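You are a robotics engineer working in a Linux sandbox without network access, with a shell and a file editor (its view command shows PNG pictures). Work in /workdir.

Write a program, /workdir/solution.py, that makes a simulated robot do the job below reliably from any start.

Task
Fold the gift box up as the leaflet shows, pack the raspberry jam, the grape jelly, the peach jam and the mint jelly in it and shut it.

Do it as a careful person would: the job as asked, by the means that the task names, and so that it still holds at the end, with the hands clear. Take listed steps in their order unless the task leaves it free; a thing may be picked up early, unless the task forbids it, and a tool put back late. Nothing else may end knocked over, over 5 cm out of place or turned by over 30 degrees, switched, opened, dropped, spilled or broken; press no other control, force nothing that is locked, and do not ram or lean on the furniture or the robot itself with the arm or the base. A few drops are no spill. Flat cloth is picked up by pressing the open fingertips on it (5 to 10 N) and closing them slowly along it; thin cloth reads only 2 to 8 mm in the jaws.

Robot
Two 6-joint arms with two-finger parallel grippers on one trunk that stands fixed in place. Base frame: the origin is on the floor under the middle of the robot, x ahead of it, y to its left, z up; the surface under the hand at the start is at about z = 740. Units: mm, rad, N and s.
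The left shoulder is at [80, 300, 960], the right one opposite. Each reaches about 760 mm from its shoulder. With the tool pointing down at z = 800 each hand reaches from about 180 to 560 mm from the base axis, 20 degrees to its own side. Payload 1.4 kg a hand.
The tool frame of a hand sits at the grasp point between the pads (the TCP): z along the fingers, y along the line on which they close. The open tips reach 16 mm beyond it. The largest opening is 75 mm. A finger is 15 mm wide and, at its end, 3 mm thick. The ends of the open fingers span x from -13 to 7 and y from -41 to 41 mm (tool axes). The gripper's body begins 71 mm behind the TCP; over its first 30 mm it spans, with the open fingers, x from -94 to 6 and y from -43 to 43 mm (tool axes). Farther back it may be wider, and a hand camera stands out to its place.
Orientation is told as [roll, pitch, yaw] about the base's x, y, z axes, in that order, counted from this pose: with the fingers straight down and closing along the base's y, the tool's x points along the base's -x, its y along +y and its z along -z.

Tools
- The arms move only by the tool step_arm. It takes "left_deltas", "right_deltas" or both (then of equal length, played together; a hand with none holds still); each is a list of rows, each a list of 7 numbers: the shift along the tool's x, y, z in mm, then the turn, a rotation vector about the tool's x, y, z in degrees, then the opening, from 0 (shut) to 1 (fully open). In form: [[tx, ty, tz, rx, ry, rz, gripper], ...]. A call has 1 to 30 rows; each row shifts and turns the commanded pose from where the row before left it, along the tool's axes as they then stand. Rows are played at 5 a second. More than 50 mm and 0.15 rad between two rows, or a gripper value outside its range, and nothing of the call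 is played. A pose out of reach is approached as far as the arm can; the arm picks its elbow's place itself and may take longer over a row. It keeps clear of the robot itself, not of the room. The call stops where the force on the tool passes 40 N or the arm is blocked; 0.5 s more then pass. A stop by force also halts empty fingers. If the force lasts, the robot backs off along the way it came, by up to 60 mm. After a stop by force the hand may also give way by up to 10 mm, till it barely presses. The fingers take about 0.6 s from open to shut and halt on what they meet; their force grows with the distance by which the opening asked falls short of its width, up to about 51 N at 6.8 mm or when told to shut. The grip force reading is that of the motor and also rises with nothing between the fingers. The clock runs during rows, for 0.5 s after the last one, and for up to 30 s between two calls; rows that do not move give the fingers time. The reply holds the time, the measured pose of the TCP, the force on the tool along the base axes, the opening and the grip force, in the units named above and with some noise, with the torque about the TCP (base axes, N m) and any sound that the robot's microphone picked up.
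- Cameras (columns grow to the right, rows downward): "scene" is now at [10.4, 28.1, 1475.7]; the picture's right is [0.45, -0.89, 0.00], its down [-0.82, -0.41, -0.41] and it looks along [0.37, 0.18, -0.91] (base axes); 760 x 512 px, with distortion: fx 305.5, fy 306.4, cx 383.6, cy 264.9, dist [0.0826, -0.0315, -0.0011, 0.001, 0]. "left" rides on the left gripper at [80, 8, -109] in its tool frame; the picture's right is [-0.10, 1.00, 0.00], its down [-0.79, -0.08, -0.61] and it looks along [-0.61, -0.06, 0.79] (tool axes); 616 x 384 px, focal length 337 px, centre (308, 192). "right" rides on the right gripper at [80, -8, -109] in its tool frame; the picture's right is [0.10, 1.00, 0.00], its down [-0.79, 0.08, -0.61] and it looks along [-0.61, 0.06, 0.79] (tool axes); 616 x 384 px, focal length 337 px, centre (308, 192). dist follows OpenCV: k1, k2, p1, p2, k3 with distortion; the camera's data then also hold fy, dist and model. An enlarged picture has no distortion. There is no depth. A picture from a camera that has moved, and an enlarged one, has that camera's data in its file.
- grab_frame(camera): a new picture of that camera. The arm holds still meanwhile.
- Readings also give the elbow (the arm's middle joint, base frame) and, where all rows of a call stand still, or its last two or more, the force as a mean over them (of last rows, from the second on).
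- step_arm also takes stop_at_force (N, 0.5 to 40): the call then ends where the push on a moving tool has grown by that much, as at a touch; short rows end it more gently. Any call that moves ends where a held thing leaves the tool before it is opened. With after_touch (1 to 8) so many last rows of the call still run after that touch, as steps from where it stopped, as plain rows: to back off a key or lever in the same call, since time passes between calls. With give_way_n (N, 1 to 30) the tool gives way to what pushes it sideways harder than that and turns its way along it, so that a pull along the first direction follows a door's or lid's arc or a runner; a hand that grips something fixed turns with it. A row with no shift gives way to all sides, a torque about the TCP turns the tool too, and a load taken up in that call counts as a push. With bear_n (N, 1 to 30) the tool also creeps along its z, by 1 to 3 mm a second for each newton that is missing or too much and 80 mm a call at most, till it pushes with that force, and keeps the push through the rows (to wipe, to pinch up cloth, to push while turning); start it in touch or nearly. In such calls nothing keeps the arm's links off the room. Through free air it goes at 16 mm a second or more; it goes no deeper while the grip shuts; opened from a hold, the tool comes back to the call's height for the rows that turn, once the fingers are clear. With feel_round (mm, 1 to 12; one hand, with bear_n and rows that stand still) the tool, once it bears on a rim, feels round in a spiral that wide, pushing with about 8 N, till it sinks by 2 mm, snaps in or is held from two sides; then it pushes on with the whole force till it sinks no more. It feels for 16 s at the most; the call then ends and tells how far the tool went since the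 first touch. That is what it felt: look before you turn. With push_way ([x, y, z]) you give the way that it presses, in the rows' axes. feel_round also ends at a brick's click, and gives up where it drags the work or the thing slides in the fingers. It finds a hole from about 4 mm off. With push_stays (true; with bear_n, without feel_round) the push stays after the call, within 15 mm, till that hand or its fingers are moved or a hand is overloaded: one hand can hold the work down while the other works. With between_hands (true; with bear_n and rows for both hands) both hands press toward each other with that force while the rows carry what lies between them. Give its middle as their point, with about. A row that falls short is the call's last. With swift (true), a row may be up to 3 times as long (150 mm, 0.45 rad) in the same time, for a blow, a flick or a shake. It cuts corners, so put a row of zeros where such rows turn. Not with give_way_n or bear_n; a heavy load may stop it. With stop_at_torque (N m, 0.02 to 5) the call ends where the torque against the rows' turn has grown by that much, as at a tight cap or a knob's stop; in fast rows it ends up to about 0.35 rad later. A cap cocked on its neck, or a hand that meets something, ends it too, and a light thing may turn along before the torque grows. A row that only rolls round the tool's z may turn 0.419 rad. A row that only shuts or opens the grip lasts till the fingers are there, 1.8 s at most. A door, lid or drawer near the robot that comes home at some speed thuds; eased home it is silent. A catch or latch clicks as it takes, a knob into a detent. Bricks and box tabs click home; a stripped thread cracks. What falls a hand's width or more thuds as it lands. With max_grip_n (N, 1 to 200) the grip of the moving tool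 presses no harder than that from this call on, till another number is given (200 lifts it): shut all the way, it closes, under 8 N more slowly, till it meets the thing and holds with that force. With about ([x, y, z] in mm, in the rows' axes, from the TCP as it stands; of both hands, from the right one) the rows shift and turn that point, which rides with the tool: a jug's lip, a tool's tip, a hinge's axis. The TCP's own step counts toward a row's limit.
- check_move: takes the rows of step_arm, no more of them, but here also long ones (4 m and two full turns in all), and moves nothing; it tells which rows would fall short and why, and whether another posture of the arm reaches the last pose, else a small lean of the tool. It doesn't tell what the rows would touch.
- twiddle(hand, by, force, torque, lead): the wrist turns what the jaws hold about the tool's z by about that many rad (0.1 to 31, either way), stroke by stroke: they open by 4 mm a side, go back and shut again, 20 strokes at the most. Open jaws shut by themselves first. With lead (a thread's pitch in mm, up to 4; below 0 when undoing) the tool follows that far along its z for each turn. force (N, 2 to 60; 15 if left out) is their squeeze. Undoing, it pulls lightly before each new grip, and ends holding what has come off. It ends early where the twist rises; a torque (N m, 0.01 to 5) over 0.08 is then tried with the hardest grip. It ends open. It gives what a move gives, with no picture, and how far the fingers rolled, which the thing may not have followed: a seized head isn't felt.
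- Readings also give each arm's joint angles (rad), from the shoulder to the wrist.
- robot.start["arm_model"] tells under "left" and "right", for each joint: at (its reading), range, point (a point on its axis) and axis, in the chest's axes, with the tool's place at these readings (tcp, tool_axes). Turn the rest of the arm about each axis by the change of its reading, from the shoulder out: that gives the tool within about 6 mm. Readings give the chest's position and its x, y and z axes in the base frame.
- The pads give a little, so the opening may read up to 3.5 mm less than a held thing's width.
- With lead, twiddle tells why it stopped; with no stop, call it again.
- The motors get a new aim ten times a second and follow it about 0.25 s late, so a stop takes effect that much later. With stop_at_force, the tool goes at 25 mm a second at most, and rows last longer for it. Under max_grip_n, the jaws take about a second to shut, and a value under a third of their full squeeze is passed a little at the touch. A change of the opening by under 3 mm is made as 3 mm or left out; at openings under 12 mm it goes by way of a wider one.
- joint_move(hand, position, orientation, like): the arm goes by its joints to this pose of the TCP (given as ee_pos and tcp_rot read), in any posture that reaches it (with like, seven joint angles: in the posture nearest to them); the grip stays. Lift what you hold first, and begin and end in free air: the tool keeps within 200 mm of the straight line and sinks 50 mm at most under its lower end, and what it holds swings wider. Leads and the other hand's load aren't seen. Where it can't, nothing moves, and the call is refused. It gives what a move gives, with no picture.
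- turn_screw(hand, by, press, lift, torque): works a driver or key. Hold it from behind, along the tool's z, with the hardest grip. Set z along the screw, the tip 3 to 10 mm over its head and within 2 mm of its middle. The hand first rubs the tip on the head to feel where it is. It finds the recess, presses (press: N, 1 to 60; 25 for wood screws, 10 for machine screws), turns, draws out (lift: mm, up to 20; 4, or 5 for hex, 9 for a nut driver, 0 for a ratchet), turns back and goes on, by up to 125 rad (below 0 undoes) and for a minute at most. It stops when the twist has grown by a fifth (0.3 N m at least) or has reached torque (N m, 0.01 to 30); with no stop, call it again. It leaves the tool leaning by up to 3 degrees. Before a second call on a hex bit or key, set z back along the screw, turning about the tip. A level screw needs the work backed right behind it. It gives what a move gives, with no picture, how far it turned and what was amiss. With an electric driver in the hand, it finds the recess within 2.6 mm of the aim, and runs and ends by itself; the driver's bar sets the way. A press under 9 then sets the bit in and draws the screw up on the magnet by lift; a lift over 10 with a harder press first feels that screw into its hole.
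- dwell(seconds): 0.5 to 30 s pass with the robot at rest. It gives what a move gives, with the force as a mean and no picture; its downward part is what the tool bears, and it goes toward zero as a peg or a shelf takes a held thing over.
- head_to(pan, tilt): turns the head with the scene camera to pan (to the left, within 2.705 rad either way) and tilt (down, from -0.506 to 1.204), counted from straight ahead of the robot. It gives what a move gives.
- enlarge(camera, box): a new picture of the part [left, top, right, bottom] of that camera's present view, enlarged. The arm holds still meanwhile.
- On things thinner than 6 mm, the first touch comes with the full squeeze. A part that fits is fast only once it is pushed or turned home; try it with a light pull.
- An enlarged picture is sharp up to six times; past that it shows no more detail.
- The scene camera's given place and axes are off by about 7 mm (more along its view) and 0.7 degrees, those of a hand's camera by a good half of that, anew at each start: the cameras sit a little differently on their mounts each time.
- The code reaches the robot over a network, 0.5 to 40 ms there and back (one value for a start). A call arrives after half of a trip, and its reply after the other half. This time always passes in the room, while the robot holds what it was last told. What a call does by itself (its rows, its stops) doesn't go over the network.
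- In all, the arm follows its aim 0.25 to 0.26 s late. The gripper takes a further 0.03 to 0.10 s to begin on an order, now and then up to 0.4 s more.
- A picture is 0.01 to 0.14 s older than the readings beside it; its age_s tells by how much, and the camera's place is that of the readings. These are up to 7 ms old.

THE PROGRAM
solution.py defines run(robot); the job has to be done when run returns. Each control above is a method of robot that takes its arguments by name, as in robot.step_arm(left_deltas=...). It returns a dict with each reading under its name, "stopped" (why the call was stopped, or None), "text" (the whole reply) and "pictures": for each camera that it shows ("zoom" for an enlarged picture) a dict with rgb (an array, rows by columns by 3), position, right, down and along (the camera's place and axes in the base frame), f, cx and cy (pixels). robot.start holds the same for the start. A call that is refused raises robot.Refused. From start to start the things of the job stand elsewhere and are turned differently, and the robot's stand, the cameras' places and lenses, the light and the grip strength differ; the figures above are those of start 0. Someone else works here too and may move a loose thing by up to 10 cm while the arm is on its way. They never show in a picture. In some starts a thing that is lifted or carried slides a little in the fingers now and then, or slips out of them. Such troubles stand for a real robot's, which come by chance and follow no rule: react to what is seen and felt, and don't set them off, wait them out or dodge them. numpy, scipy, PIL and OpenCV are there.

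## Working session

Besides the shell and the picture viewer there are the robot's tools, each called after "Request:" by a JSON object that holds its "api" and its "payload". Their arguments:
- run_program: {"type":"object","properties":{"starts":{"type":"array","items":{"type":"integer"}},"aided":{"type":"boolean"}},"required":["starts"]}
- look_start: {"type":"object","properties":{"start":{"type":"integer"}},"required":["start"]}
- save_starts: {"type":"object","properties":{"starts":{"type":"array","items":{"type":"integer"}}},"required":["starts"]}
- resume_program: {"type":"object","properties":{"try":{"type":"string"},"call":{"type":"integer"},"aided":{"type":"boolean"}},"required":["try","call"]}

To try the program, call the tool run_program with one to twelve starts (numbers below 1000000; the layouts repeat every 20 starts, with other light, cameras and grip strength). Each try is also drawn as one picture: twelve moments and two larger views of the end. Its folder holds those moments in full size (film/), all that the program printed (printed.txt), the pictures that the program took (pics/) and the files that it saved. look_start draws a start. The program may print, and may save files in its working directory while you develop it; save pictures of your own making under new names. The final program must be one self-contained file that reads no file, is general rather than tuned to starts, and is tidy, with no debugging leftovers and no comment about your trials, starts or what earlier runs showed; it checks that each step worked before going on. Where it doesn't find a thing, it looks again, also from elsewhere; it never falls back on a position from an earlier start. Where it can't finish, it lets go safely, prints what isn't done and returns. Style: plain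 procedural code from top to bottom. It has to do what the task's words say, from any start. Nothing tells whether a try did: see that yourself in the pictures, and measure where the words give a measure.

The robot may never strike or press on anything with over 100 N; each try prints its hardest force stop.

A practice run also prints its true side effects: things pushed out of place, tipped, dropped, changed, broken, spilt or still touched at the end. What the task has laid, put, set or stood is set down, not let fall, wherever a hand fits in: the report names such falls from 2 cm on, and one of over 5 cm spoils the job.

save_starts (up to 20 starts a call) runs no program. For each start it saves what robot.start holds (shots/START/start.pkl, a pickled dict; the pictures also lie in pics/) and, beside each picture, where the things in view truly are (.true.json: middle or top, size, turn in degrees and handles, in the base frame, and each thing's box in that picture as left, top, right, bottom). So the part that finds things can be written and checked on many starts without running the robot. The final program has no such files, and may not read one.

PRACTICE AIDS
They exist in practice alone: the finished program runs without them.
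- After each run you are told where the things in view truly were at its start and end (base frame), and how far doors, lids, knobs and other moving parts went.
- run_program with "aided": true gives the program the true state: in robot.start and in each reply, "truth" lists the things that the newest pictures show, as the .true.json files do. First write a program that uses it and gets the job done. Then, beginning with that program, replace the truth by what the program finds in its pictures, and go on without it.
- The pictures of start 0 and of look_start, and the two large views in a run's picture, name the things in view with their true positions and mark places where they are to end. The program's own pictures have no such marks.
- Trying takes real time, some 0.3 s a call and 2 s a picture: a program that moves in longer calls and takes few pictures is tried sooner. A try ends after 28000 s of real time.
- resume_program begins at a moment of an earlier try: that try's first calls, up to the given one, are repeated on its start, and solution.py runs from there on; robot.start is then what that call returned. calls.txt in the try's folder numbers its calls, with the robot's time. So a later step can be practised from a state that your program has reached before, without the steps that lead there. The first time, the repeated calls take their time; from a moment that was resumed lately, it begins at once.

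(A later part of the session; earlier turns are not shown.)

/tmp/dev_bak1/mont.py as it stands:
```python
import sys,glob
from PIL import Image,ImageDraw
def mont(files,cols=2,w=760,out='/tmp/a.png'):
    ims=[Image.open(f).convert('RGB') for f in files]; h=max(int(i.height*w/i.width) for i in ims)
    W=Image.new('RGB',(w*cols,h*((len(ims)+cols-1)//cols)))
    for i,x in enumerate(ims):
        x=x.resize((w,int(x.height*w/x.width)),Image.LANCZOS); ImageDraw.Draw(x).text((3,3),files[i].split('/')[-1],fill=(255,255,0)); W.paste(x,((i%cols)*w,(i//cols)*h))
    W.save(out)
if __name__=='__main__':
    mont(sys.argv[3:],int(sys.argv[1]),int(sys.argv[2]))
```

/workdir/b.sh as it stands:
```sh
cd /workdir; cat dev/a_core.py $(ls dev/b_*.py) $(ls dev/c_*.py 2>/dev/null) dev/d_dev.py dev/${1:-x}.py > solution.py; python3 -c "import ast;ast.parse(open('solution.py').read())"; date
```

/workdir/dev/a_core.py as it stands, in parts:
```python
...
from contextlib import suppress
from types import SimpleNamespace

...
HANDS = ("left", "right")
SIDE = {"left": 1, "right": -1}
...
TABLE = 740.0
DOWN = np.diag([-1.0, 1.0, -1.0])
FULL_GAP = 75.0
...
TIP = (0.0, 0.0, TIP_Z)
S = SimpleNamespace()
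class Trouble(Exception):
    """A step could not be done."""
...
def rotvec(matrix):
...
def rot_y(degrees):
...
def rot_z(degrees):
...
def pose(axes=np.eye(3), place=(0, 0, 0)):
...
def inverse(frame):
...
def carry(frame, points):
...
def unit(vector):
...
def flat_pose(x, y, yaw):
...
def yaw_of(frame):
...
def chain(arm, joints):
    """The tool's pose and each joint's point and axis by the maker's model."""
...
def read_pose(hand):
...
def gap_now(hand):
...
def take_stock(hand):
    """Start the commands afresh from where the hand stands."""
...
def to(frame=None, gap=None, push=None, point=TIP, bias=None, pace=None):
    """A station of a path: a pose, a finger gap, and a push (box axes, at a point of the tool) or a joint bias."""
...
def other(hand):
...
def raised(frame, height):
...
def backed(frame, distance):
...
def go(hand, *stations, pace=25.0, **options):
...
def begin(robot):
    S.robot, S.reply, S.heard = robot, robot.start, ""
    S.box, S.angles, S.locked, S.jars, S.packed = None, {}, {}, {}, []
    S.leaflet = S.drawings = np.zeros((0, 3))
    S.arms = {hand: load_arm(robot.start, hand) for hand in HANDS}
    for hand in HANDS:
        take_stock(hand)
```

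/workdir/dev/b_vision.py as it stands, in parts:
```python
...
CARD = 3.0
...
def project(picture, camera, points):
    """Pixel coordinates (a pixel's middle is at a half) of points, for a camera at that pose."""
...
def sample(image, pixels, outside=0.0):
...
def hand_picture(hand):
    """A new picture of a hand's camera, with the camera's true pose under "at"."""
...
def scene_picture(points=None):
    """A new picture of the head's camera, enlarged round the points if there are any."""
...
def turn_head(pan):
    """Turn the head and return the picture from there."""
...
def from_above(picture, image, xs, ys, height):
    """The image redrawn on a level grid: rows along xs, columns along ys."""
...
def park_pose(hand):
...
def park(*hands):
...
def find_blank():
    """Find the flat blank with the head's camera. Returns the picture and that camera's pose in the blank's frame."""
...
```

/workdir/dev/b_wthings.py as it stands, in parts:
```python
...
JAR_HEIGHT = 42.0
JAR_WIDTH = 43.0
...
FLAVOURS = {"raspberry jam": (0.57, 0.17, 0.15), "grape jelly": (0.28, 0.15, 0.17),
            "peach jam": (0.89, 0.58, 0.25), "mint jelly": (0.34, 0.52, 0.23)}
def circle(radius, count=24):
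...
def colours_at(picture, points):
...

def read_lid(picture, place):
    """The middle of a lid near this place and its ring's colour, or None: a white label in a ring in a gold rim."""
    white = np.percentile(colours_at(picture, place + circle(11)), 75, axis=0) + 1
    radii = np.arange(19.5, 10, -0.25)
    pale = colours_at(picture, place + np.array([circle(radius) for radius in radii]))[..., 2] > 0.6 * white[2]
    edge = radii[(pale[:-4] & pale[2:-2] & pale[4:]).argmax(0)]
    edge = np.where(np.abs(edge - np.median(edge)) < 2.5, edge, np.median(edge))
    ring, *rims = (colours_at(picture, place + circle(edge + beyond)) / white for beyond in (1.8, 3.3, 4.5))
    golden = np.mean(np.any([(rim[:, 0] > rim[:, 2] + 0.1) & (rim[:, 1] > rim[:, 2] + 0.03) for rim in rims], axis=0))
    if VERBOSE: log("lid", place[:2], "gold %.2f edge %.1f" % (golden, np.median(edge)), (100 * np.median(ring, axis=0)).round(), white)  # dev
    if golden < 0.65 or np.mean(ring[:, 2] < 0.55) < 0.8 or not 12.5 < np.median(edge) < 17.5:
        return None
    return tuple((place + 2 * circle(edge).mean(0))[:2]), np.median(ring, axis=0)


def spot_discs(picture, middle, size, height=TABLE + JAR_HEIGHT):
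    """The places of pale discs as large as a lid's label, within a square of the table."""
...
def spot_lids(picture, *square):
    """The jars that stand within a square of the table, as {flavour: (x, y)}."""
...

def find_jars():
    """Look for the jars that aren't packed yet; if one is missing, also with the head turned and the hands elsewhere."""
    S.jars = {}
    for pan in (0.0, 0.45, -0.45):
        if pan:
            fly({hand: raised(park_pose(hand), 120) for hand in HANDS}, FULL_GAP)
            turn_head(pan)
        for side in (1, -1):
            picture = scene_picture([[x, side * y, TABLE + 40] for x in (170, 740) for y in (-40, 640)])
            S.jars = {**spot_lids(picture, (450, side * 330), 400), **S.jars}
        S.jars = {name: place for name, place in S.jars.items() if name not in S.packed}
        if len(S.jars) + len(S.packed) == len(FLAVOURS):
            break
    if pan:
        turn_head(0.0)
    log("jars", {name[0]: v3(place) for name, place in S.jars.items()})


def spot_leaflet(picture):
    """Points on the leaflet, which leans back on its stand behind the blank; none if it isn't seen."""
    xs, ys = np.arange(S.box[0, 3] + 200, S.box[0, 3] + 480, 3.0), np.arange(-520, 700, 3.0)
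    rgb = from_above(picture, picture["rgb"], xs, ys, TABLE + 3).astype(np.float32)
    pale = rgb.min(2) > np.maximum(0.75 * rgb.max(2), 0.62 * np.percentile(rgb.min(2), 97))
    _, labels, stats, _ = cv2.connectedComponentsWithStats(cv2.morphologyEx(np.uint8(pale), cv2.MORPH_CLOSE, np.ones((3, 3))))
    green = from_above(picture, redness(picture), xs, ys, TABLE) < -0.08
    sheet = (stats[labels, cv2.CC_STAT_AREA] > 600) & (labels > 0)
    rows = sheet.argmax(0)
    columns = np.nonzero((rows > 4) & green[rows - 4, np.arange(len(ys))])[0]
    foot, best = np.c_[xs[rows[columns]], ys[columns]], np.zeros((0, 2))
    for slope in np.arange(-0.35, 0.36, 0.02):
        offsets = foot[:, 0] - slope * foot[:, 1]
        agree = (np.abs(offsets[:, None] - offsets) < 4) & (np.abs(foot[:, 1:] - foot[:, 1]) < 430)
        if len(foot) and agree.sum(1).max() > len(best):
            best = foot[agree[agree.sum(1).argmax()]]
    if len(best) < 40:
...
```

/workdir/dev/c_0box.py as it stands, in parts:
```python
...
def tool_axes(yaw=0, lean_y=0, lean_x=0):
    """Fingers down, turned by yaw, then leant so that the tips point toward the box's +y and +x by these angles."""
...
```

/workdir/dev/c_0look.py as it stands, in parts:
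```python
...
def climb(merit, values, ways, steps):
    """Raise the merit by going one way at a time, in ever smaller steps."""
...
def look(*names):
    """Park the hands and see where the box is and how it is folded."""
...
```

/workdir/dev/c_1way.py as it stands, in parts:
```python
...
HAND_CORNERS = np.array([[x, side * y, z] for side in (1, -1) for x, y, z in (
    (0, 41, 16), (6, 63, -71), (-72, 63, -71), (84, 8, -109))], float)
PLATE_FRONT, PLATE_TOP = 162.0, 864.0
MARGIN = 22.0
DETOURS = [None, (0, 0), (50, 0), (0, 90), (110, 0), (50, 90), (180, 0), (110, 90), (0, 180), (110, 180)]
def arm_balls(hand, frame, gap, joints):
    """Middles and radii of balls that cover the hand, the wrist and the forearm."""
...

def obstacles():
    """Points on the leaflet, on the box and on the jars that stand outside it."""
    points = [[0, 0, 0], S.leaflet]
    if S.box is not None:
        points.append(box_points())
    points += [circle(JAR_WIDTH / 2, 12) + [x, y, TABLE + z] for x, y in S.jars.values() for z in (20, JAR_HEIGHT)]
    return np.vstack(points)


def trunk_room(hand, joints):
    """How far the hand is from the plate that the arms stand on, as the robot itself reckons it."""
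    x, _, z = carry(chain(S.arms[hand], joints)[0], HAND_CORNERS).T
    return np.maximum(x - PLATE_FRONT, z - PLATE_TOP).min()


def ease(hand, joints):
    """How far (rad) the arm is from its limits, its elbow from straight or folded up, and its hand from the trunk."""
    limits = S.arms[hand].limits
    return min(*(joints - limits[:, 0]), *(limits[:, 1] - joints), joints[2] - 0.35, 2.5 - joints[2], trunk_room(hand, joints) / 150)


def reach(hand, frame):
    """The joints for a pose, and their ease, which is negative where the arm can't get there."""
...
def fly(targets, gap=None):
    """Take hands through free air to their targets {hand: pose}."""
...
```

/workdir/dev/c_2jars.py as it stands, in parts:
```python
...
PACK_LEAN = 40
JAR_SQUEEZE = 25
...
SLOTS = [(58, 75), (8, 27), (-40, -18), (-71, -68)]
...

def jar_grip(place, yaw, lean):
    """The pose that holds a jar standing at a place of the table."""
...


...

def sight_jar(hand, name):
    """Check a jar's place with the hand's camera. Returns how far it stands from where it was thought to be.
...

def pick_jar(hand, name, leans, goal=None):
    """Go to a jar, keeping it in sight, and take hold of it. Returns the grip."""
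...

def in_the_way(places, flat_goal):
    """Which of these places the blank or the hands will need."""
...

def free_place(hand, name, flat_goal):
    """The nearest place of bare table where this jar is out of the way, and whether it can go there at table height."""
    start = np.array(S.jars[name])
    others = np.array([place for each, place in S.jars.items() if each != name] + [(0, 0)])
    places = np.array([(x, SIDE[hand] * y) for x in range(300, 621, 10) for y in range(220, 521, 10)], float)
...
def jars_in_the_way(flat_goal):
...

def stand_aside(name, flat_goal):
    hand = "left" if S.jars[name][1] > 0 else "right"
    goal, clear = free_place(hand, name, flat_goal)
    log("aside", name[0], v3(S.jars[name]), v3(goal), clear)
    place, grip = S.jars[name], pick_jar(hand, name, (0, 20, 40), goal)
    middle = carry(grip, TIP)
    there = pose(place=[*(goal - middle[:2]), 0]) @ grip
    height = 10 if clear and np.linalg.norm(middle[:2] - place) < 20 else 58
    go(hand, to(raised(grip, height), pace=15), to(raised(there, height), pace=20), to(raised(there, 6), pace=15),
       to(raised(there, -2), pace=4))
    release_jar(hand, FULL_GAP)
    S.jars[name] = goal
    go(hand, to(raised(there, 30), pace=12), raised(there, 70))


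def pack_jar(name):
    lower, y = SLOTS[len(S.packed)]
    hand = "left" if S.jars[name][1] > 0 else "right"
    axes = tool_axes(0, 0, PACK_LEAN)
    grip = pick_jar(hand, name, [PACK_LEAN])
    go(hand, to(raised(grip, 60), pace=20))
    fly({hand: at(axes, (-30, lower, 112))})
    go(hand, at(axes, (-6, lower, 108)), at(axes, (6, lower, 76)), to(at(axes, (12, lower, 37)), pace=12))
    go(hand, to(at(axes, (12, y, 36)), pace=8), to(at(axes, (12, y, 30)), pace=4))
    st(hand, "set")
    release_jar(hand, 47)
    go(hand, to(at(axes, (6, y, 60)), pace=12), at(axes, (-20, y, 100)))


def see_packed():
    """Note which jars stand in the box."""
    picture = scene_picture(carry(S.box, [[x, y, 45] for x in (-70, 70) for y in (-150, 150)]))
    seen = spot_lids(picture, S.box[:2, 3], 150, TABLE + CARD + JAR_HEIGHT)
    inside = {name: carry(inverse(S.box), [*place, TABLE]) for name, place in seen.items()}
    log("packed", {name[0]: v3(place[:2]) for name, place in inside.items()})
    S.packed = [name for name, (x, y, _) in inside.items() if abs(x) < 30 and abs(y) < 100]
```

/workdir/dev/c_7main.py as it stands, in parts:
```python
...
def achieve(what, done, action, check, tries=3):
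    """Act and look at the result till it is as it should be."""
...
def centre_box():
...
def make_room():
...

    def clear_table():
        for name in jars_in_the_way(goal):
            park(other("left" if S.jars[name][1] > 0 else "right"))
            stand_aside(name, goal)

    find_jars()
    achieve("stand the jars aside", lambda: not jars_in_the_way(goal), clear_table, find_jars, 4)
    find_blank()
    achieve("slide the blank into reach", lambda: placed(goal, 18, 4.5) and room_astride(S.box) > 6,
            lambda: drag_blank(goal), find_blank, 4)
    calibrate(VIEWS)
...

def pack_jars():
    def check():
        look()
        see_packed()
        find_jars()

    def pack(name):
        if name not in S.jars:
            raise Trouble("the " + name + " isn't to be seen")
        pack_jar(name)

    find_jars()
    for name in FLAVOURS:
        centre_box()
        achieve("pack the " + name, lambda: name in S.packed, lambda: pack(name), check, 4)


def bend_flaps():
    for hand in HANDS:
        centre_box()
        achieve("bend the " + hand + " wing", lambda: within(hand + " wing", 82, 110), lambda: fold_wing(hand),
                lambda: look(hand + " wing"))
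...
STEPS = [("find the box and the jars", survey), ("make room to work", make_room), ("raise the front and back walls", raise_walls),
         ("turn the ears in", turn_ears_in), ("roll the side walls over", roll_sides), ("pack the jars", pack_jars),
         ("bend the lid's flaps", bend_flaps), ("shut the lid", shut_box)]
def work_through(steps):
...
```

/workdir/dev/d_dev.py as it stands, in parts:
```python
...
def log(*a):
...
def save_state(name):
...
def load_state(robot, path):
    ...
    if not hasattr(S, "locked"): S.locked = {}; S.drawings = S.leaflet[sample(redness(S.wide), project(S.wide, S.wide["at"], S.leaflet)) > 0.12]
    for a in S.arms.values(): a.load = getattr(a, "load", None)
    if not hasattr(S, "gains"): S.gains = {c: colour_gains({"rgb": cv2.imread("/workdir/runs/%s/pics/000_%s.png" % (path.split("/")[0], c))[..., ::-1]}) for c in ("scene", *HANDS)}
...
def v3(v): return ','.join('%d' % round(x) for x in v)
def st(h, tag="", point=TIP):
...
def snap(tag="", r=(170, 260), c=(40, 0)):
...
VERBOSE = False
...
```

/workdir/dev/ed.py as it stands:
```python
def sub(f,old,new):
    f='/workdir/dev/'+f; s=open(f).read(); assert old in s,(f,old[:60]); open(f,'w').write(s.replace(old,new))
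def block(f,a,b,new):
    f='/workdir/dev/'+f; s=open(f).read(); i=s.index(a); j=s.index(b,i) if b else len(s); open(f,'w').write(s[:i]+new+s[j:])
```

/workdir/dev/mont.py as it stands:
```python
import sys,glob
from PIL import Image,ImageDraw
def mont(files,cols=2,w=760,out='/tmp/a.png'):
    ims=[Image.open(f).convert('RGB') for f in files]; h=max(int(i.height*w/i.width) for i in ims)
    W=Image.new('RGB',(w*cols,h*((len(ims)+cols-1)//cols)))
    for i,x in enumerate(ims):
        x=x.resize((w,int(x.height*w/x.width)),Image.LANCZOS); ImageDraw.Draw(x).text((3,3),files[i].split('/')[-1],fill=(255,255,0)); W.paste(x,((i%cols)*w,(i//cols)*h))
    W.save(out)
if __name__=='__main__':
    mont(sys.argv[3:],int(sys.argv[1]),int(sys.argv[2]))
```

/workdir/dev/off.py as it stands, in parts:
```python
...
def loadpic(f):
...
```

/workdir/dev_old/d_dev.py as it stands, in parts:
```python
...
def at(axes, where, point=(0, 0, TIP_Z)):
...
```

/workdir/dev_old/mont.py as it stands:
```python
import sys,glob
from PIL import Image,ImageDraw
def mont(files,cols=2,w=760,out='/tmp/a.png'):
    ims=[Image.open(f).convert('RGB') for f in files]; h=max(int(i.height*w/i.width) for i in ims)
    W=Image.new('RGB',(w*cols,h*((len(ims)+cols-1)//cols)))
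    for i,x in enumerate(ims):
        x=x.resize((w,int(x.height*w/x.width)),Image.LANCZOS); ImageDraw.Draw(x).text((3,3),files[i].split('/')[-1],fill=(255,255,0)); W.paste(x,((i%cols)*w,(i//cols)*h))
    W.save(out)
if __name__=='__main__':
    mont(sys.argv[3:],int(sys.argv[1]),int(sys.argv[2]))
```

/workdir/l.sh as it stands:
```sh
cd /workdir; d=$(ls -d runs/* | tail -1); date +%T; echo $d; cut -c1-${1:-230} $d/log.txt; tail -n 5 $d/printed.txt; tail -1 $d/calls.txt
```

View /tmp/a.png

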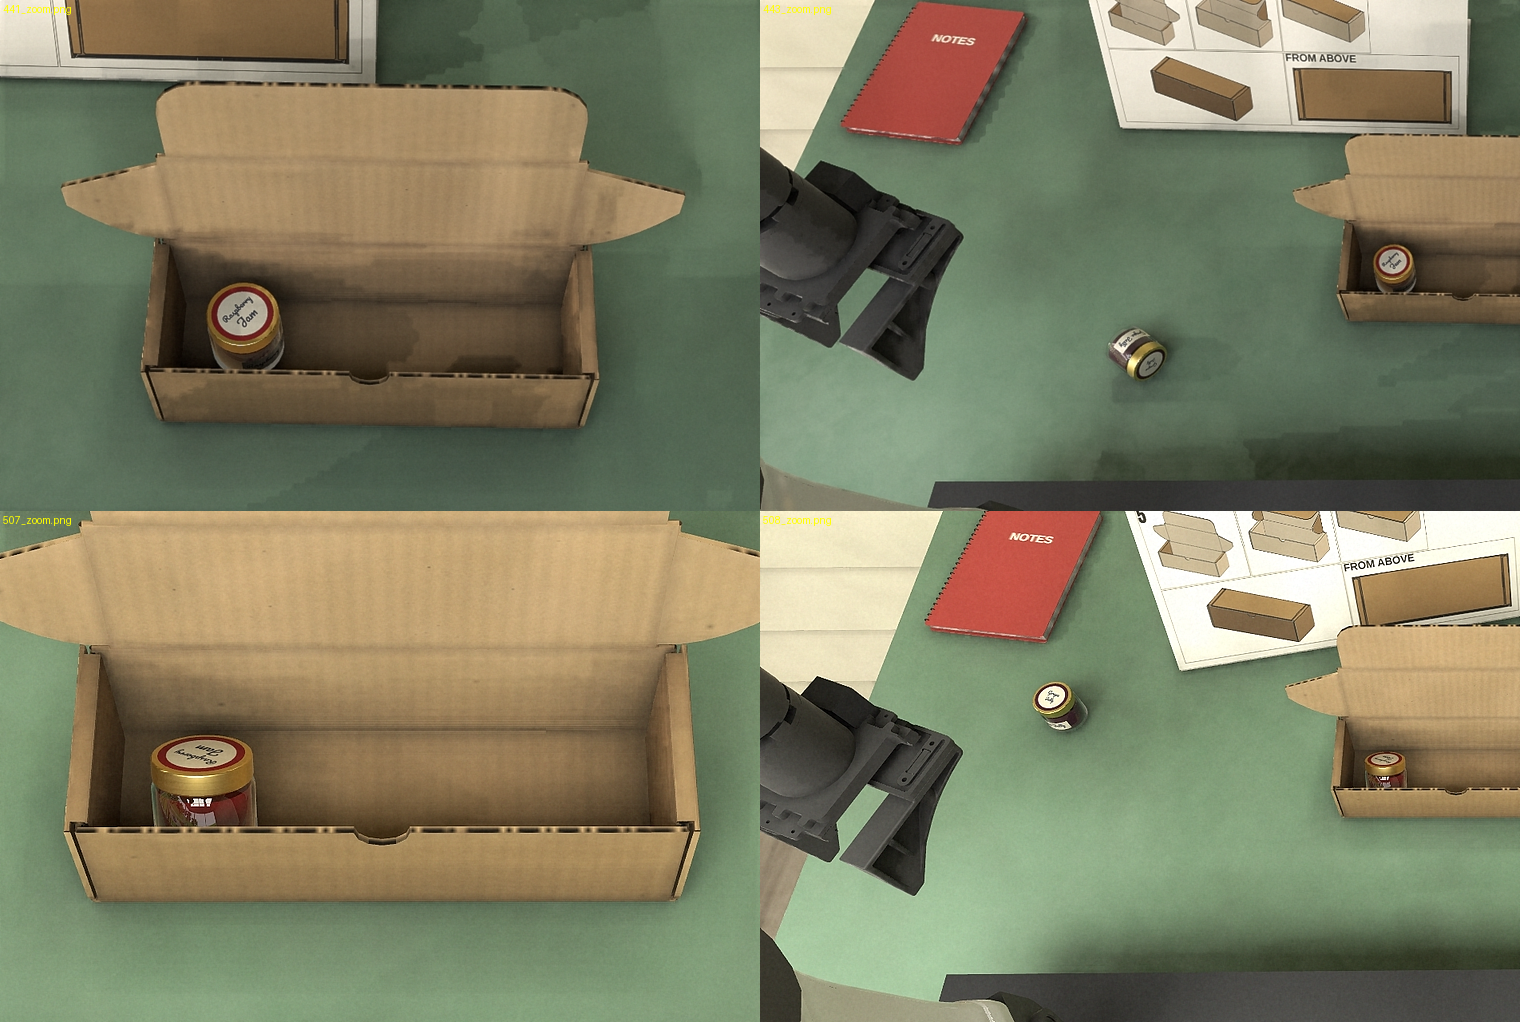

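```bash
cd /workdir && python3 - <<'E'
exec(open('dev/ed.py').read())
sub('b_wthings.py','''            fly({hand: raised(park_pose(hand), 120) for hand in HANDS}, FULL_GAP)
''','''            fly({hand: pose(DOWN, [300, 270 * SIDE[hand], 980]) for hand in HANDS}, FULL_GAP)
''')
sub('b_wthings.py','''        turn_head(0.0)
    log("jars"''','''        turn_head(0.0)
        park(*HANDS)
    log("jars"''')
E
grep SAVED runs/062_start57/log.txt | tail -n 3
cat > dev/x.py <<'E'
def run(robot):
    load_state(robot, "062_start57/pack_the_raspberry_jam0")
    S.reply = {**S.reply, **robot.start}
    for h in HANDS: take_stock(h)
    snap("lying", (60, 60), (-80, 335))
    log([x for x in S.reply["truth"] if "grape" in x["name"]])
    for hand in HANDS:
        for x in (150, 120):
            out = []
            for y in range(380, 580, 15):
                T = pose(rot_z(20 * SIDE[hand]) @ DOWN, [x + 60, y * SIDE[hand], 800])
                step = inverse(read_pose(hand)) @ T
                r = S.robot.check_move(**{hand + "_deltas": [[*step[:3, 3], *np.degrees(rotvec(step[:3, :3])), 1]]})
                c = carry(T, HAND_CORNERS); c = c[(c[:, 0] < PLATE_FRONT) & (c[:, 2] < PLATE_TOP + 50)]
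                out.append("%d(%.0f):%s" % (y, np.abs(c[:, 1]).min(), "body" if "body" in r["text"] else "ok" if "short" not in r["text"] else "short"))
            log(hand, x, " ".join(out))
    log(r["text"][:300])
    for yaw in (0, -70):
        fly({"left": raised(backed(jar_grip((310, 337), yaw, 0), 30), 40)}, FULL_GAP)
        hand_picture("left")
    park("left")
    log(S.arms["left"].limits.round(2).tolist())
    save_state("lying")
E
sh b.sh
```

```text
 507.9 SAVED lock_the_left_side_wall0 call 352
 532.4 SAVED set_the_back_wall_upright0 call 366
 555.4 SAVED pack_the_raspberry_jam0 call 385
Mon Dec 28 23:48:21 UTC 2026
```

Request:
{"api": "resume_program", "payload": {"try": "062_start57", "call": 397, "aided": true}}

```text
start 57: the program ran to its end; ended at 579 s after 62 calls; force stops 0; side effects: gift grape was dropped, not set down; picture: runs/063_start57/film.png
truly, at the start (base frame, mm): gift box middle [283.0, 57.0, 741.0], turned -111.0 degrees; raspberry jam middle [447.0, 472.0, 761.0], turned -40.0 degrees; gift box inside top [286.0, 55.0, 743.0], turned -111.0 degrees; grape jelly middle [342.0, 517.0, 761.0], turned 149.0 degrees; peach jam middle [295.0, -252.0, 761.0], turned 63.0 degrees; mint jelly middle [529.0, -60.0, 761.0], turned -118.0 degrees; gift box left front ear middle [266.0, 211.0, 741.0], turned to -0.0 degrees (shut 90.0, open 0.0); gift box left wall top middle [353.0, 235.0, 741.0], turned to -0.0 degrees (shut 90.0, open 0.0); gift box left inner wall middle [365.0, 268.0, 741.0], turned to -0.0 degrees (shut 90.0, open 0.0); gift box left outer wall middle [340.0, 202.0, 741.0], turned to -0.0 degrees (shut 90.0, open 0.0); gift box left back ear middle [400.0, 159.0, 741.0], turned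 to 0.0 degrees (shut 90.0, open 0.0); gift box right inner wall middle [200.0, -154.0, 741.0], turned to -0.0 degrees (shut 90.0, open 0.0); gift box front wall middle [214.0, 84.0, 741.0], turned to -0.0 degrees (shut 90.0, open 0.0); gift box right lid wing middle [368.0, -122.0, 741.0], turned to 0.0 degrees (shut 90.0, open 0.0); gift box right wall top middle [213.0, -122.0, 741.0], turned to -0.0 degrees (shut 90.0, open 0.0); gift box right back ear middle [300.0, -98.0, 741.0], turned to 0.0 degrees (shut 90.0, open 0.0)
truly, at the end (base frame, mm): gift box middle [399.0, 1.0, 741.0], turned -91.0 degrees; raspberry jam middle [407.0, 75.0, 764.0], turned -41.0 degrees; gift box inside top [403.0, 1.0, 743.0], turned -91.0 degrees; grape jelly middle [315.0, 335.0, 762.0], turned 145.0 degrees; peach jam middle [527.0, -316.0, 761.0], turned 63.0 degrees; mint jelly middle [621.0, -317.0, 761.0], turned -118.0 degrees; gift box left lid wing middle [445.0, 135.0, 845.0], turned to 1.2 degrees (shut 90.0, open 0.0); gift box right lid wing middle [439.0, -135.0, 845.0], turned to 0.0 degrees (shut 90.0, open 0.0); gift box left wall top middle [402.0, 121.0, 806.0], turned to 93.9 degrees (shut 90.0, open 0.0); gift box right wall top middle [396.0, -119.0, 806.0], turned to 94.3 degrees (shut 90.0, open 0.0); gift box left outer wall middle [402.0, 125.0, 774.0], turned to 89.6 degrees (shut 90.0, open 0.0); gift box right outer wall middle [396.0, -122.0, 774.0], turned to 89.6 degrees (shut 90.0, open 0.0); gift box left inner wall middle [402.0, 117.0, 774.0], turned to 85.5 degrees (shut 90.0, open 0.0); gift box right inner wall middle [396.0, -115.0, 774.0], turned to 85.1 degrees (shut 90.0, open 0.0)
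truly, parts that move: gift box left front ear turns from 90 (shut) to 0 (open) degrees: -0 at the start, -0.1 to 146.5 on the way, 89.3 at the end; gift box left wall top turns from 90 (shut) to 0 (open) degrees: -0 at the start, -0.2 to 99.9 on the way, 93.9 at the end; gift box left inner wall turns from 90 (shut) to 0 (open) degrees: -0 at the start, -0 to 102.1 on the way, 85.5 at the end; gift box left outer wall turns from 90 (shut) to 0 (open) degrees: -0 at the start, -0 to 90.4 on the way, 89.6 at the end; gift box left back ear turns from 90 (shut) to 0 (open) degrees: 0 at the start, -5.4 to 145.1 on the way, 89.3 at the end; gift box right inner wall turns from 90 (shut) to 0 (open) degrees: -0 at the start, -0 to 109.9 on the way, 85.1 at the end; gift box front wall turns from 90 (shut) to 0 (open) degrees: -0 at the start, -0 to 122 on the way, 90 at the end; gift box right lid wing turns from 90 (shut) to 0 (open) degrees: 0 at the start, 0 to 0.1 on the way, 0 at the end
```

```bash
cd /workdir && sh l.sh 420 | sed 's/  */ /g'; python3 dev/mont.py 3 510 $(ls runs/063_start57/pics/*.png | tail -n 3)
```

```text
00:02:15
runs/063_start57
 571.9 lying TRUTH ([399.0, 1.0, 741.0], -91.0, 0) LFE=89 LI=86 LO=90 LT=94 RFE=89 RI=85 RO=90 RT=94
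 571.9 [{'name': 'grape jelly', 'centre': [315.0, 335.0, 762.0], 'size': [43.0, 43.0, 42.0], 'yaw': 145.0, 'tilt': 90, 'foot_top_z': [733.0, 790.0]}]
 571.9 left 150 380(344):ok 395(359):ok 410(374):ok 425(389):ok 440(404):ok 455(419):ok 470(434):ok 485(449):ok 500(464):ok 515(479):ok 530(494):ok 545(509):ok 560(524):ok 575(539):ok
 571.9 left 120 380(344):body 395(359):body 410(374):ok 425(389):ok 440(404):ok 455(419):ok 470(434):ok 485(449):ok 500(464):ok 515(479):ok 530(494):ok 545(509):ok 560(524):ok 575(539):ok
 571.9 right 150 380(344):ok 395(359):ok 410(374):ok 425(389):ok 440(404):ok 455(419):ok 470(434):ok 485(449):ok 500(464):ok 515(479):ok 530(494):ok 545(509):ok 560(524):ok 575(539):ok
 571.9 right 120 380(344):body 395(359):body 410(374):ok 425(389):ok 440(404):ok 455(419):ok 470(434):ok 485(449):ok 500(464):ok 515(479):ok 530(494):ok 545(509):ok 560(524):ok 575(539):ok
 571.9 every row is in reach
 579.4 [[-2.58, 3.02], [-1.54, 2.06], [0.03, 3.05], [-1.54, 1.54], [0.03, 3.11], [-2.06, 2.06]]
 579.4 SAVED lying call 447
459 579.4 s step_arm
```

View /tmp/a.png

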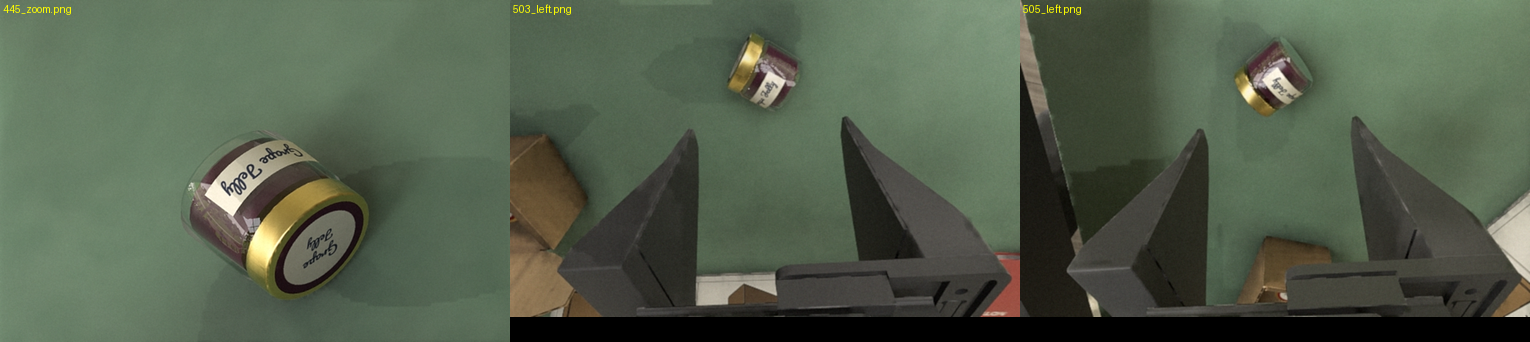

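```bash
cd /workdir && python3 - <<'E'
exec(open('dev/ed.py').read())
sub('c_1way.py','''PLATE_FRONT, PLATE_TOP = 162.0, 864.0
''','''PLATE_FRONT, PLATE_SIDE, PLATE_TOP = 162.0, 385.0, 864.0
SHOULDER_ROOM = 115.0
''')
block('c_1way.py','def trunk_room','def ease','''def trunk_room(hand, joints):
    """How far the hand is from its own shoulder and from the plate that the arms stand on, as the robot itself reckons it."""
    tool, points, _ = chain(S.arms[hand], joints)
    corners = carry(tool, HAND_CORNERS)
    plate = np.max([corners[:, 0] - PLATE_FRONT, np.abs(corners[:, 1]) - PLATE_SIDE, corners[:, 2] - PLATE_TOP], axis=0)
    return min(plate.min(), np.linalg.norm(corners - points[1], axis=1).min() - SHOULDER_ROOM)


''')
sub('b_wthings.py','''        turn_head(0.0)
        park(*HANDS)
''','''        park(*HANDS)
        turn_head(0.0)
''')
sub('b_wthings.py','''def find_jars():''','''def lying_match(picture, gold, strange, jar):
    """How well a jar on its side (x, y, z, heading of its lid) explains a picture: a gold band at one end of a body."""
    axis = rot_z(jar[3])[:, 0]
    across = unit(np.cross(picture["at"][:3, 3] - jar[:3], axis))
    facing = np.cross(axis, across)

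    def mean(image, alongs, radius=JAR_WIDTH / 2, angles=(-1.1, -0.7, -0.25, 0.25, 0.7, 1.1)):
        points = [jar[:3] + along * axis + radius * (np.cos(angle) * facing + np.sin(angle) * across)
                  for along in alongs for angle in angles]
        return sample(image, project(picture, picture["at"], points)).mean()

    return (mean(gold, (13, 16, 19)) - 0.6 * mean(gold, (-6, 8, 24)) + 0.6 * mean(strange, (-12, -6, 0, 6), 17)
            - 0.3 * mean(strange, (-10, 0, 16), 26, (-1.57, 1.57)))


def spot_lying(picture, middle, size, height=TABLE, standing=()):
    """A jar on its side within a square of the table, as (x, y, heading of its lid), or None."""
    rgb = cv2.GaussianBlur(picture["rgb"].astype(np.float32), (0, 0), 0.5) + 4
    tints = np.log(rgb[..., ::2] / rgb[..., 1:2])
    gold = np.clip((-tints[..., 1] - 0.42) / 0.2, 0, 1) * np.clip((0.3 - np.abs(tints[..., 0] - 0.12)) / 0.1, 0, 1)
    xs, ys = (np.arange(centre - size, centre + size, 2.0) for centre in middle)
    view = cv2.GaussianBlur(from_above(picture, gold, xs, ys, height + 36), (0, 0), 2.5)
    best = (0.62, None)
    for row, column in np.argwhere((view > 0.2) & (view == cv2.dilate(view, np.ones((15, 15), np.uint8)))):
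        spot = np.array([xs[row], ys[column], height + JAR_WIDTH / 2])
        if any(np.linalg.norm(spot[:2] - place) < 32 for place in standing):
            continue
        ground = np.median(colours_at(picture, spot + circle(55)), axis=0) + 4
        strange = np.clip((np.linalg.norm(tints - np.log(ground[::2] / ground[1]), axis=2) - 0.08) / 0.12, 0, 1).astype(np.float32)

        def merit(jar):
            return lying_match(picture, gold, strange, jar)

        seeds = sorted((np.r_[spot - 16 * rot_z(heading)[:, 0], heading] for heading in range(0, 360, 15)), key=merit)
        for seed in seeds[-3:]:
            jar = climb(merit, seed, np.diag([1, 1, 0, 3.0])[[0, 1, 3]], (4, 2, 1))
            if VERBOSE: log("lying?", jar, "%.2f" % merit(jar))  # dev
            best = max(best, (merit(jar), tuple(jar[[0, 1, 3]])), key=lambda pair: pair[0])
    return best[1]


def find_jars():''')
E
cat > dev/lytest.py <<'E'
exec(open('/workdir/dev/off.py').read())
def show(p,jar,z=TABLE,size=210):
    im=Image.fromarray(p['rgb']); c=project(p,p['at'],[jar[0],jar[1],z+21.5]); r=55*p['f']/np.linalg.norm(p['at'][:3,3]-[jar[0],jar[1],z])
    sc=size/(2*r); im=im.transform((size,size),Image.AFFINE,(1/sc,0,c[0]-r,0,1/sc,c[1]-r),Image.BICUBIC); D=ImageDraw.Draw(im)
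    F=pose(rot_z(jar[2])@rot_y(90),[jar[0],jar[1],z+21.5])
    for a,col in ((21,'cyan'),(-21,'red')): D.polygon([tuple(x) for x in (project(p,p['at'],carry(F,circle(21.5)+[0,0,a]))-c+r)*sc],outline=col)
    return im
def sheet(ims,cols=7):
    s=ims[0].width; W=Image.new('RGB',(s*min(cols,len(ims)),s*((len(ims)-1)//cols+1))); [W.paste(i,(k%cols*s,k//cols*s)) for k,i in enumerate(ims)]; W.save('/tmp/a.png')
E
cat > /tmp/e.py <<'E'
exec(open('/workdir/dev/lytest.py').read())
vars(S).update(pickle.load(open('/workdir/runs/063_start57/lying.pkl','rb'))); VERBOSE=True; ims=[]
for f,cam,mid,size in (('062_start57/pics/443_zoom','scene',(450,330),400),('062_start57/pics/444_zoom','scene',(450,-330),400),('063_start57/pics/445_zoom','scene',(310,337),60),('063_start57/pics/503_left','left',(310,337),80),('063_start57/pics/505_left','left',(310,337),80)):
    p=loadpic('/workdir/runs/'+f+'.png'); p['rgb']=np.uint8(np.clip(p['rgb']*S.gains[cam],0,255))
    if cam=='scene': p['at']=p['at']@S.scene_error
    t=time.time(); j=spot_lying(p,mid,size,standing=[(520,-314),(615,-315),(400,76)]); print(f,j,time.time()-t)
    if j: ims.append(show(p,j))
sheet(ims)
E
python3 /tmp/e.py | cut -c1-150
```

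```text
lying? [286.5 321.9 761.5  21. ] 0.90
lying? [303.  333.9 761.5 240. ] 1.20
lying? [307.1 331.5 761.5 231. ] 1.13
lying? [351.    4.  761.5   0. ] 0.52
lying? [348.5  -5.1 761.5  15. ] 0.53
lying? [380.   -0.  761.5 180. ] 0.53
lying? [374.1  51.5 761.5 255. ] 0.35
lying? [353.   38.  761.5   0. ] 0.54
lying? [378.   51.9 761.5 240. ] 0.39
lying? [362.7 106.7 761.5  45. ] 0.69
lying? [355.5 108.9 761.5  -9. ] 0.81
lying? [372.  108.1 761.5  60. ] 0.60
lying? [408.1 129.5 761.5 255. ] 0.79
lying? [405.  101.  761.5  90. ] 0.83
lying? [407.  134.  761.5 270. ] 0.84
062_start57/pics/443_zoom (np.float64(303.0), np.float64(333.856406460551), np.float64(240.0)) 0.4764211177825928
lying? [350.   12.  761.5   0. ] 0.59
lying? [370.1 -11.5 761.5 105. ] 0.47
lying? [361.9  19.5 761.5 288. ] 0.48
062_start57/pics/444_zoom None 0.08397650718688965
lying? [287.5 321.9 761.5  15. ] 0.84
lying? [310.1 338.5 761.5 255. ] 0.86
lying? [305.  334.9 761.5 240. ] 1.38
063_start57/pics/445_zoom (np.float64(305.0), np.float64(334.856406460551), np.float64(240.0)) 0.0998697280883789
lying? [305.3 333.3 761.5 237. ] 1.38
lying? [304.1 334.5 761.5 234. ] 1.35
lying? [305.  333.9 761.5 240. ] 1.34
063_start57/pics/503_left (np.float64(305.31370849898474), np.float64(333.31370849898474), np.float64(237.0)) 0.11033344268798828
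lying? [310.  339.  761.5 234. ] 1.29
lying? [307.1 338.5 761.5 231. ] 1.29
lying? [307.  337.9 761.5 231. ] 1.30
063_start57/pics/505_left (np.float64(307.0), np.float64(337.856406460551), np.float64(231.0)) 0.10660171508789062
```

View /tmp/a.png

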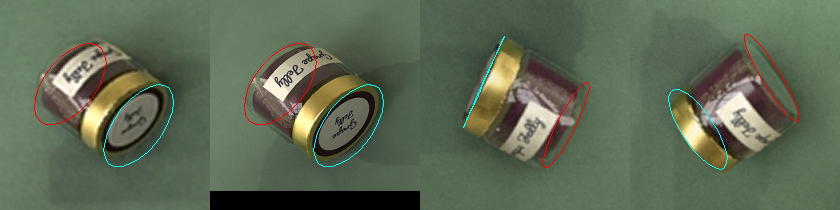

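```bash
cd /workdir && sh f.sh 062_start76 640 680 120 | head -14; python3 - <<'E'
exec(open('dev/ed.py').read())
block('b_wthings.py','def spot_lying','def spot_leaflet','''def tints_of(rgb):
    """The logarithms of red and of blue over green."""
    return np.log((rgb[..., ::2] + 4) / (rgb[..., 1:2] + 4))


def spot_lying(picture, middle, size):
    """A jar on its side on the green table, within a square of it, as (x, y, heading of its lid), or None."""
    tints = tints_of(cv2.GaussianBlur(picture["rgb"].astype(np.float32), (0, 0), 0.5))
    gold = np.clip((-tints[..., 1] - 0.42) / 0.2, 0, 1) * np.clip((0.3 - np.abs(tints[..., 0] - 0.12)) / 0.1, 0, 1)
    xs, ys = (np.arange(centre - size, centre + size, 2.0) for centre in middle)
    view = cv2.GaussianBlur(from_above(picture, gold, xs, ys, TABLE + 36), (0, 0), 2.5)
    best = (0.85, None)
    for row, column in np.argwhere((view > 0.15) & (view == cv2.dilate(view, np.ones((15, 15), np.uint8)))):
        spot = np.array([xs[row], ys[column], TABLE + JAR_WIDTH / 2])
        ground = np.median(tints_of(colours_at(picture, spot + circle(55))), axis=0)
        if ground[0] > -0.1 or any(np.linalg.norm(spot[:2] - place) < 32 for place in S.jars.values()):
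            continue
        strange = np.clip((np.linalg.norm(tints - ground, axis=2) - 0.08) / 0.12, 0, 1).astype(np.float32)
        merit = partial(lying_match, picture, gold, strange)
        seeds = sorted((np.r_[spot - 16 * rot_z(heading)[:, 0], heading] for heading in range(0, 360, 15)), key=merit)
        for seed in seeds[-3:]:
            jar = climb(merit, seed, np.diag([1, 1, 0, 3.0])[[0, 1, 3]], (4, 2, 1))
            if VERBOSE: log("lying?", jar, "%.2f" % merit(jar))  # dev
            best = max(best, (merit(jar), tuple(jar[[0, 1, 3]])), key=lambda pair: pair[0])
    return best[1]


def missing_jars():
    return [name for name in FLAVOURS if name not in S.jars and name not in S.packed]


def find_jars():
    """Look for the jars that aren't packed yet; if one is missing, also with the head turned and the hands elsewhere."""
    S.jars, S.lying = {}, None
    for pan in (0.0, 0.45, -0.45):
        if pan:
            fly({hand: pose(DOWN, [300, 270 * SIDE[hand], 980]) for hand in HANDS}, FULL_GAP)
            turn_head(pan)
        pictures = {side: scene_picture([[x, side * y, TABLE + 40] for x in (170, 740) for y in (-40, 640)]) for side in (1, -1)}
        for side, picture in pictures.items():
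            for name, place in spot_lids(picture, (450, side * 330), 400).items():
                if name not in S.packed and not in_box(place):
                    S.jars.setdefault(name, place)
        for side, picture in pictures.items():
            if missing_jars() and not S.lying:
                S.lying = spot_lying(picture, (450, side * 330), 400)
        if S.lying or not missing_jars():
            break
    if pan:
        park(*HANDS)
        turn_head(0.0)
    log("jars", {name[0]: v3(place) for name, place in S.jars.items()}, S.lying and v3(S.lying))


''')
sub('b_wthings.py','''def read_lid(picture, place):''','''def in_box(place):
    x, y, _ = carry(inverse(S.box), [*place, TABLE])
    return "back" in S.locked and abs(x) < 45 and abs(y) < 125


def read_lid(picture, place):''')
sub('a_core.py','from types import','from functools import partial\nfrom types import')
sub('a_core.py','S.box, S.angles, S.locked, S.jars, S.packed = None, {}, {}, {}, []','S.box, S.angles, S.locked = None, {}, {}\n    S.jars, S.lying, S.packed = {}, None, []')
block('c_2jars.py','def jar_grip','def sight_jar','''def jar_grip(place, yaw, lean, height=29):
    """The pose that holds a jar at a place of the table, with the fingertips that high."""
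    axes = tool_axes(0, 0, lean)
    return flat_pose(place[0], place[1], yaw) @ pose(axes, [lean / 10, 0, height] - axes @ TIP)


def nearer_hand(place):
    return "left" if place[1] > 0 else "right"


def easiest(hand, name, choices):
    """Of these sets of poses that hold a jar, the one with the most ease and room."""
    things = cKDTree(obstacles(but=name))

    def merit(grip):
        joints, margin = reach(hand, grip)
        middles, radii = arm_balls(hand, grip, FULL_GAP, joints)
        room = (things.query(middles)[0] - radii).min()
        return min(margin, reach(hand, raised(grip, 60))[1], room / 60, 0.4) - 0.001 * abs(yaw_of(grip @ pose(DOWN)))

    return max(choices, key=lambda grips: min(merit(grip) for grip in grips))


''')
sub('c_1way.py','''def obstacles():
    """Points on the leaflet, on the box and on the jars that stand outside it."""''','''def obstacles(but=None):
    """Points on the leaflet, on the box and on the jars that stand outside it, but for one."""''')
sub('c_1way.py','''    points += [circle(JAR_WIDTH / 2, 12) + [x, y, TABLE + z] for x, y in S.jars.values() for z in (20, JAR_HEIGHT)]
''','''    points += [circle(JAR_WIDTH / 2, 12) + [x, y, TABLE + z]
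               for name, (x, y) in S.jars.items() if name != but for z in (20, JAR_HEIGHT)]
''')
block('c_2jars.py','def pick_jar','def in_the_way','''def take_jar(hand, name, grip):
    go(hand, to(raised(grip, -2), pace=10))
    go(hand, to(gap=0), max_grip_n=JAR_SQUEEZE)
    st(hand, "jar")
    if not 36 < gap_now(hand) < 62:
        raise Trouble("the " + name + " isn't in the hand")
    S.jars.pop(name, None)
    S.arms[hand].load, S.arms[hand].taken_from = name, grip


def pick_jar(hand, name, leans, *goals):
    """Go to a standing jar, keeping it in sight, and take hold of it in a grip that also suits the goals. Returns the grip."""
    for _ in range(4):
        grip = easiest(hand, name, [[jar_grip(place, yaw, lean) for place in (S.jars[name], *goals)]
                                    for yaw in range(-90, 91, 15) for lean in leans])[0]
        fly({hand: raised(backed(grip, 30), 40)}, FULL_GAP)
        shift = sight_jar(hand, name)
        if np.linalg.norm(shift) > 15:
            continue
        grip = pose(place=[*shift, 0]) @ grip
        go(hand, to(raised(backed(grip, 15), 18), pace=15))
        shift = sight_jar(hand, name)
        if np.linalg.norm(shift) < 6:
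            grip = pose(place=[*shift, 0]) @ grip
            take_jar(hand, name, grip)
            return grip
        go(hand, raised(grip, 60))
    raise Trouble("the " + name + " doesn't stay in place")


def release_jar(hand, gap):
    if gap_now(hand) < 30:
        raise Trouble("the " + S.arms[hand].load + " slipped out of the hand")
    S.arms[hand].load = None
    go(hand, to(gap=gap), to(), max_grip_n=200)


def set_down(hand, grip):
    """Lower the jar in a hand to the table, let go of it and rise."""
    name = S.arms[hand].load
    go(hand, to(raised(grip, 6), pace=15), to(raised(grip, -2), pace=4))
    release_jar(hand, FULL_GAP)
    S.jars[name] = tuple(carry(grip, TIP)[:2])
    go(hand, to(raised(grip, 30), pace=12), raised(grip, 70))


''')
sub('c_2jars.py','''def free_place(hand, name, flat_goal):
    """The nearest place of bare table where this jar is out of the way, and whether it can go there at table height."""
    start = np.array(S.jars[name])
''','''def free_place(hand, name, start, flat_goal):
    """The nearest place of bare table where this jar is out of the way, and whether it can go there at table height."""
''')
block('c_2jars.py','def stand_aside',None,'''def stand_aside(name, flat_goal):
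    place, hand = S.jars[name], nearer_hand(S.jars[name])
    park(other(hand))
    goal, clear = free_place(hand, name, place, flat_goal)
    log("aside", name[0], v3(S.jars[name]), v3(goal), clear)
    grip = pick_jar(hand, name, (0, 20, 40), goal)
    middle = carry(grip, TIP)
    there = pose(place=[*(goal - middle[:2]), 0]) @ grip
    height = 10 if clear and np.linalg.norm(middle[:2] - place) < 20 else 58
    go(hand, to(raised(grip, height), pace=15), to(raised(there, height), pace=20))
    set_down(hand, there)


def stand_up(flat_goal):
    """Turn the jar that lies on its side upright. If no slanting grip gets at it, it is only laid down crosswise."""
    name, hand, (*place, heading) = missing_jars()[0], nearer_hand(S.lying), S.lying
    S.jars[name] = tuple(place)
    goal = free_place(hand, name, place, flat_goal)[0]
    x, y = goal - S.arms[hand].points[0, :2]
    upright = [[jar_grip(place, heading + flip, lean, 17), jar_grip(goal, yaw, end, 17)]
               for flip, lean, end in ((180, 50, -40), (0, -40, 50)) for yaw in range(-150, 151, 15)]
    crosswise = [[jar_grip(place, heading + flip, 0, 16), jar_grip(goal, np.degrees(np.arctan2(y, x)) + yaw, 0, 16)]
                 for flip in (0, 180) for yaw in (-90, 90)]
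    upright = [grips for grips in upright if min(reach(hand, raised(grip, up))[1] for grip in grips for up in (0, 60)) > 0.08]
    grip, there = easiest(hand, name, upright or crosswise)
    log("stand up", v3(S.lying), v3(goal), len(upright))
    fly({hand: raised(backed(grip, 30), 40)}, FULL_GAP)
    del S.jars[name]
    seen = spot_lying(hand_picture(hand), place, 70)
    log("seen", seen and v3(seen))
    if seen is None:
        raise Trouble("the " + name + " doesn't lie where it did")
    grip = flat_pose(*seen) @ inverse(flat_pose(*S.lying)) @ grip
    go(hand, to(raised(backed(grip, 15), 25), pace=15))
    take_jar(hand, name, grip)
    go(hand, to(raised(grip, 45), pace=15))
    fly({hand: raised(there, 45)})
    set_down(hand, there)


def pack_jar(name):
    lower, y = SLOTS[len(S.packed)]
    hand, axes = nearer_hand(S.jars[name]), tool_axes(0, 0, PACK_LEAN)
    grip = pick_jar(hand, name, [PACK_LEAN])
    go(hand, to(raised(grip, 60), pace=20))
    fly({hand: at(axes, (-30, lower, 112))})
    go(hand, at(axes, (-6, lower, 108)), at(axes, (6, lower, 76)), to(at(axes, (12, lower, 37)), pace=12))
    go(hand, to(at(axes, (12, y, 36)), pace=8), to(at(axes, (12, y, 30)), pace=4))
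    st(hand, "set")
    release_jar(hand, 47)
    S.packed.append(name)
    go(hand, to(at(axes, (6, y, 60)), pace=12), at(axes, (-20, y, 100)))


def inside_picture():
    return scene_picture(carry(S.box, [[x, y, 45] for x in (-70, 70) for y in (-150, 150)]))


def check_packed():
    """The jar that went in last counts as packed only if it stands upright in its slot."""
    if S.packed:
        slot = carry(S.box, [8, SLOTS[len(S.packed) - 1][1], 0])[:2]
        discs = spot_discs(inside_picture(), slot, 60, TABLE + CARD + JAR_HEIGHT)
        log("packed", [name[0] for name in S.packed], [v3(carry(inverse(S.box), disc)[:2]) for disc in discs])
        if not any(np.linalg.norm(disc[:2] - slot) < 26 for disc in discs):
            S.packed.pop()


def spot_astray():
    """Where in the box, beside the packed jars, there is something that isn't card."""
    picture = inside_picture()
    last = SLOTS[len(S.packed) - 1][1] - 28 if S.packed else 108
    points = np.array([(x, y, 34) for x in range(-26, 35, 2) for y in range(-108, last, 2)])
    red, blue = tints_of(colours_at(picture, carry(S.box, points))).T
    points = points[(red < 0.05) | (red > 0.42) | (blue > -0.2), :2]
    near = np.abs(points[:, None, 1] - points[:, 1]) < 22
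    log("astray", near.sum(1).max(initial=0))
    if near.sum(1).max(initial=0) < 60:
        return None
    points = points[near[near.sum(1).argmax()]]
    return np.clip(np.percentile(points, [4, 96], axis=0).mean(0), [-17, -90], [17, 90])


def take_out(name):
    """Lift a jar that isn't in its slot out of the box, however it lies, and put it on the table."""
    place = spot_astray()
    if place is None:
        raise Trouble("the " + name + " isn't to be seen")
    x, y = place
    hand, lean = nearer_hand(place), np.interp(x, [-17, 12], [15, 40])
    axes, start = tool_axes(0, 0, lean), carry(S.box, [x, y, 0])[:2]
    goal = free_place(hand, name, start, S.box)[0]
    there = easiest(hand, name, [[jar_grip(goal, yaw, lean, 20)] for yaw in range(-90, 91, 15)])[0]
    over, grip = at(axes, (x / 2 - 8, y, 104)), at(axes, (x + lean / 10, y, 20 + CARD))
    log("take out", v3(place))
    fly({hand: over}, 62)
    go(hand, to(at(axes, (x, y, 60)), pace=15))
    take_jar(hand, name, grip)
    go(hand, to(at(axes, (x / 2 + 3, y, 60)), pace=10), to(over, pace=15))
    fly({hand: raised(there, 50)})
    set_down(hand, there)
''')
block('c_7main.py','    def clear_table','    find_blank()','''    def clear_table():
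        if S.lying:
            stand_up(goal)
        else:
            for name in jars_in_the_way(goal):
                stand_aside(name, goal)

    find_jars()
    achieve("stand the jars aside", lambda: not (S.lying or jars_in_the_way(goal)), clear_table, find_jars, 7)
''')
block('c_7main.py','def pack_jars','def bend_flaps','''def pack_jars():
    def pack_next():
        name = next(name for name in FLAVOURS if name not in S.packed)
        if S.lying:
            stand_up(S.box)
        elif name in S.jars:
            centre_box()
            pack_jar(name)
        else:
            take_out(name)

    def check():
        look()
        check_packed()
        find_jars()

    find_jars()
    achieve("pack all the jars", lambda: len(S.packed) == len(FLAVOURS), pack_next, check, 16)


''')
sub('d_dev.py','''    for a in S.arms.values(): a.load''','''    S.lying = getattr(S, "lying", None)
    for a in S.arms.values(): a.load''')
E
cat > dev/x.py <<'E'
def run(robot):
    load_state(robot, "062_start57/pack_the_raspberry_jam0"); S.robot.n = 397
    S.reply = {**S.reply, **robot.start}
    for h in HANDS: take_stock(h)
    work_through(STEPS[5:6])
E
sh b.sh
```

```text
 643.0 LOOK 410,-2,0 true 406,-4,1 LI=97(88) RT=83(91) RI=97(88) front=90 back=90
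 643.0 packed {'g': '4,26', 'r': '7,77'}
 643.0 jars {'m': '499,-445', 'p': '537,-318'}
 643.0 ===== pack the peach jam 0
 646.0 sight p 537,-318 537,-319
 647.2 sight p 537,-319 536,-320
 651.2 jar r 127,-318,27 e 3,0,0 F 0,0,1 g42 
 652.7 STOP  4 (right hand) slip
 652.7 TROUBLE  4 (right hand) slip
 662.8 LOOK 410,-2,0 true 406,-4,1 LI=97(88) RT=83(91) RI=97(88) front=90 back=90
 662.8 packed {'g': '4,26', 'r': '7,77'}
 662.8 jars {'m': '499,-445', 'p': '519,-336'}
 662.8 ===== pack the peach jam 1
 666.1 sight p 519,-336 519,-337
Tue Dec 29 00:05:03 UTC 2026
```

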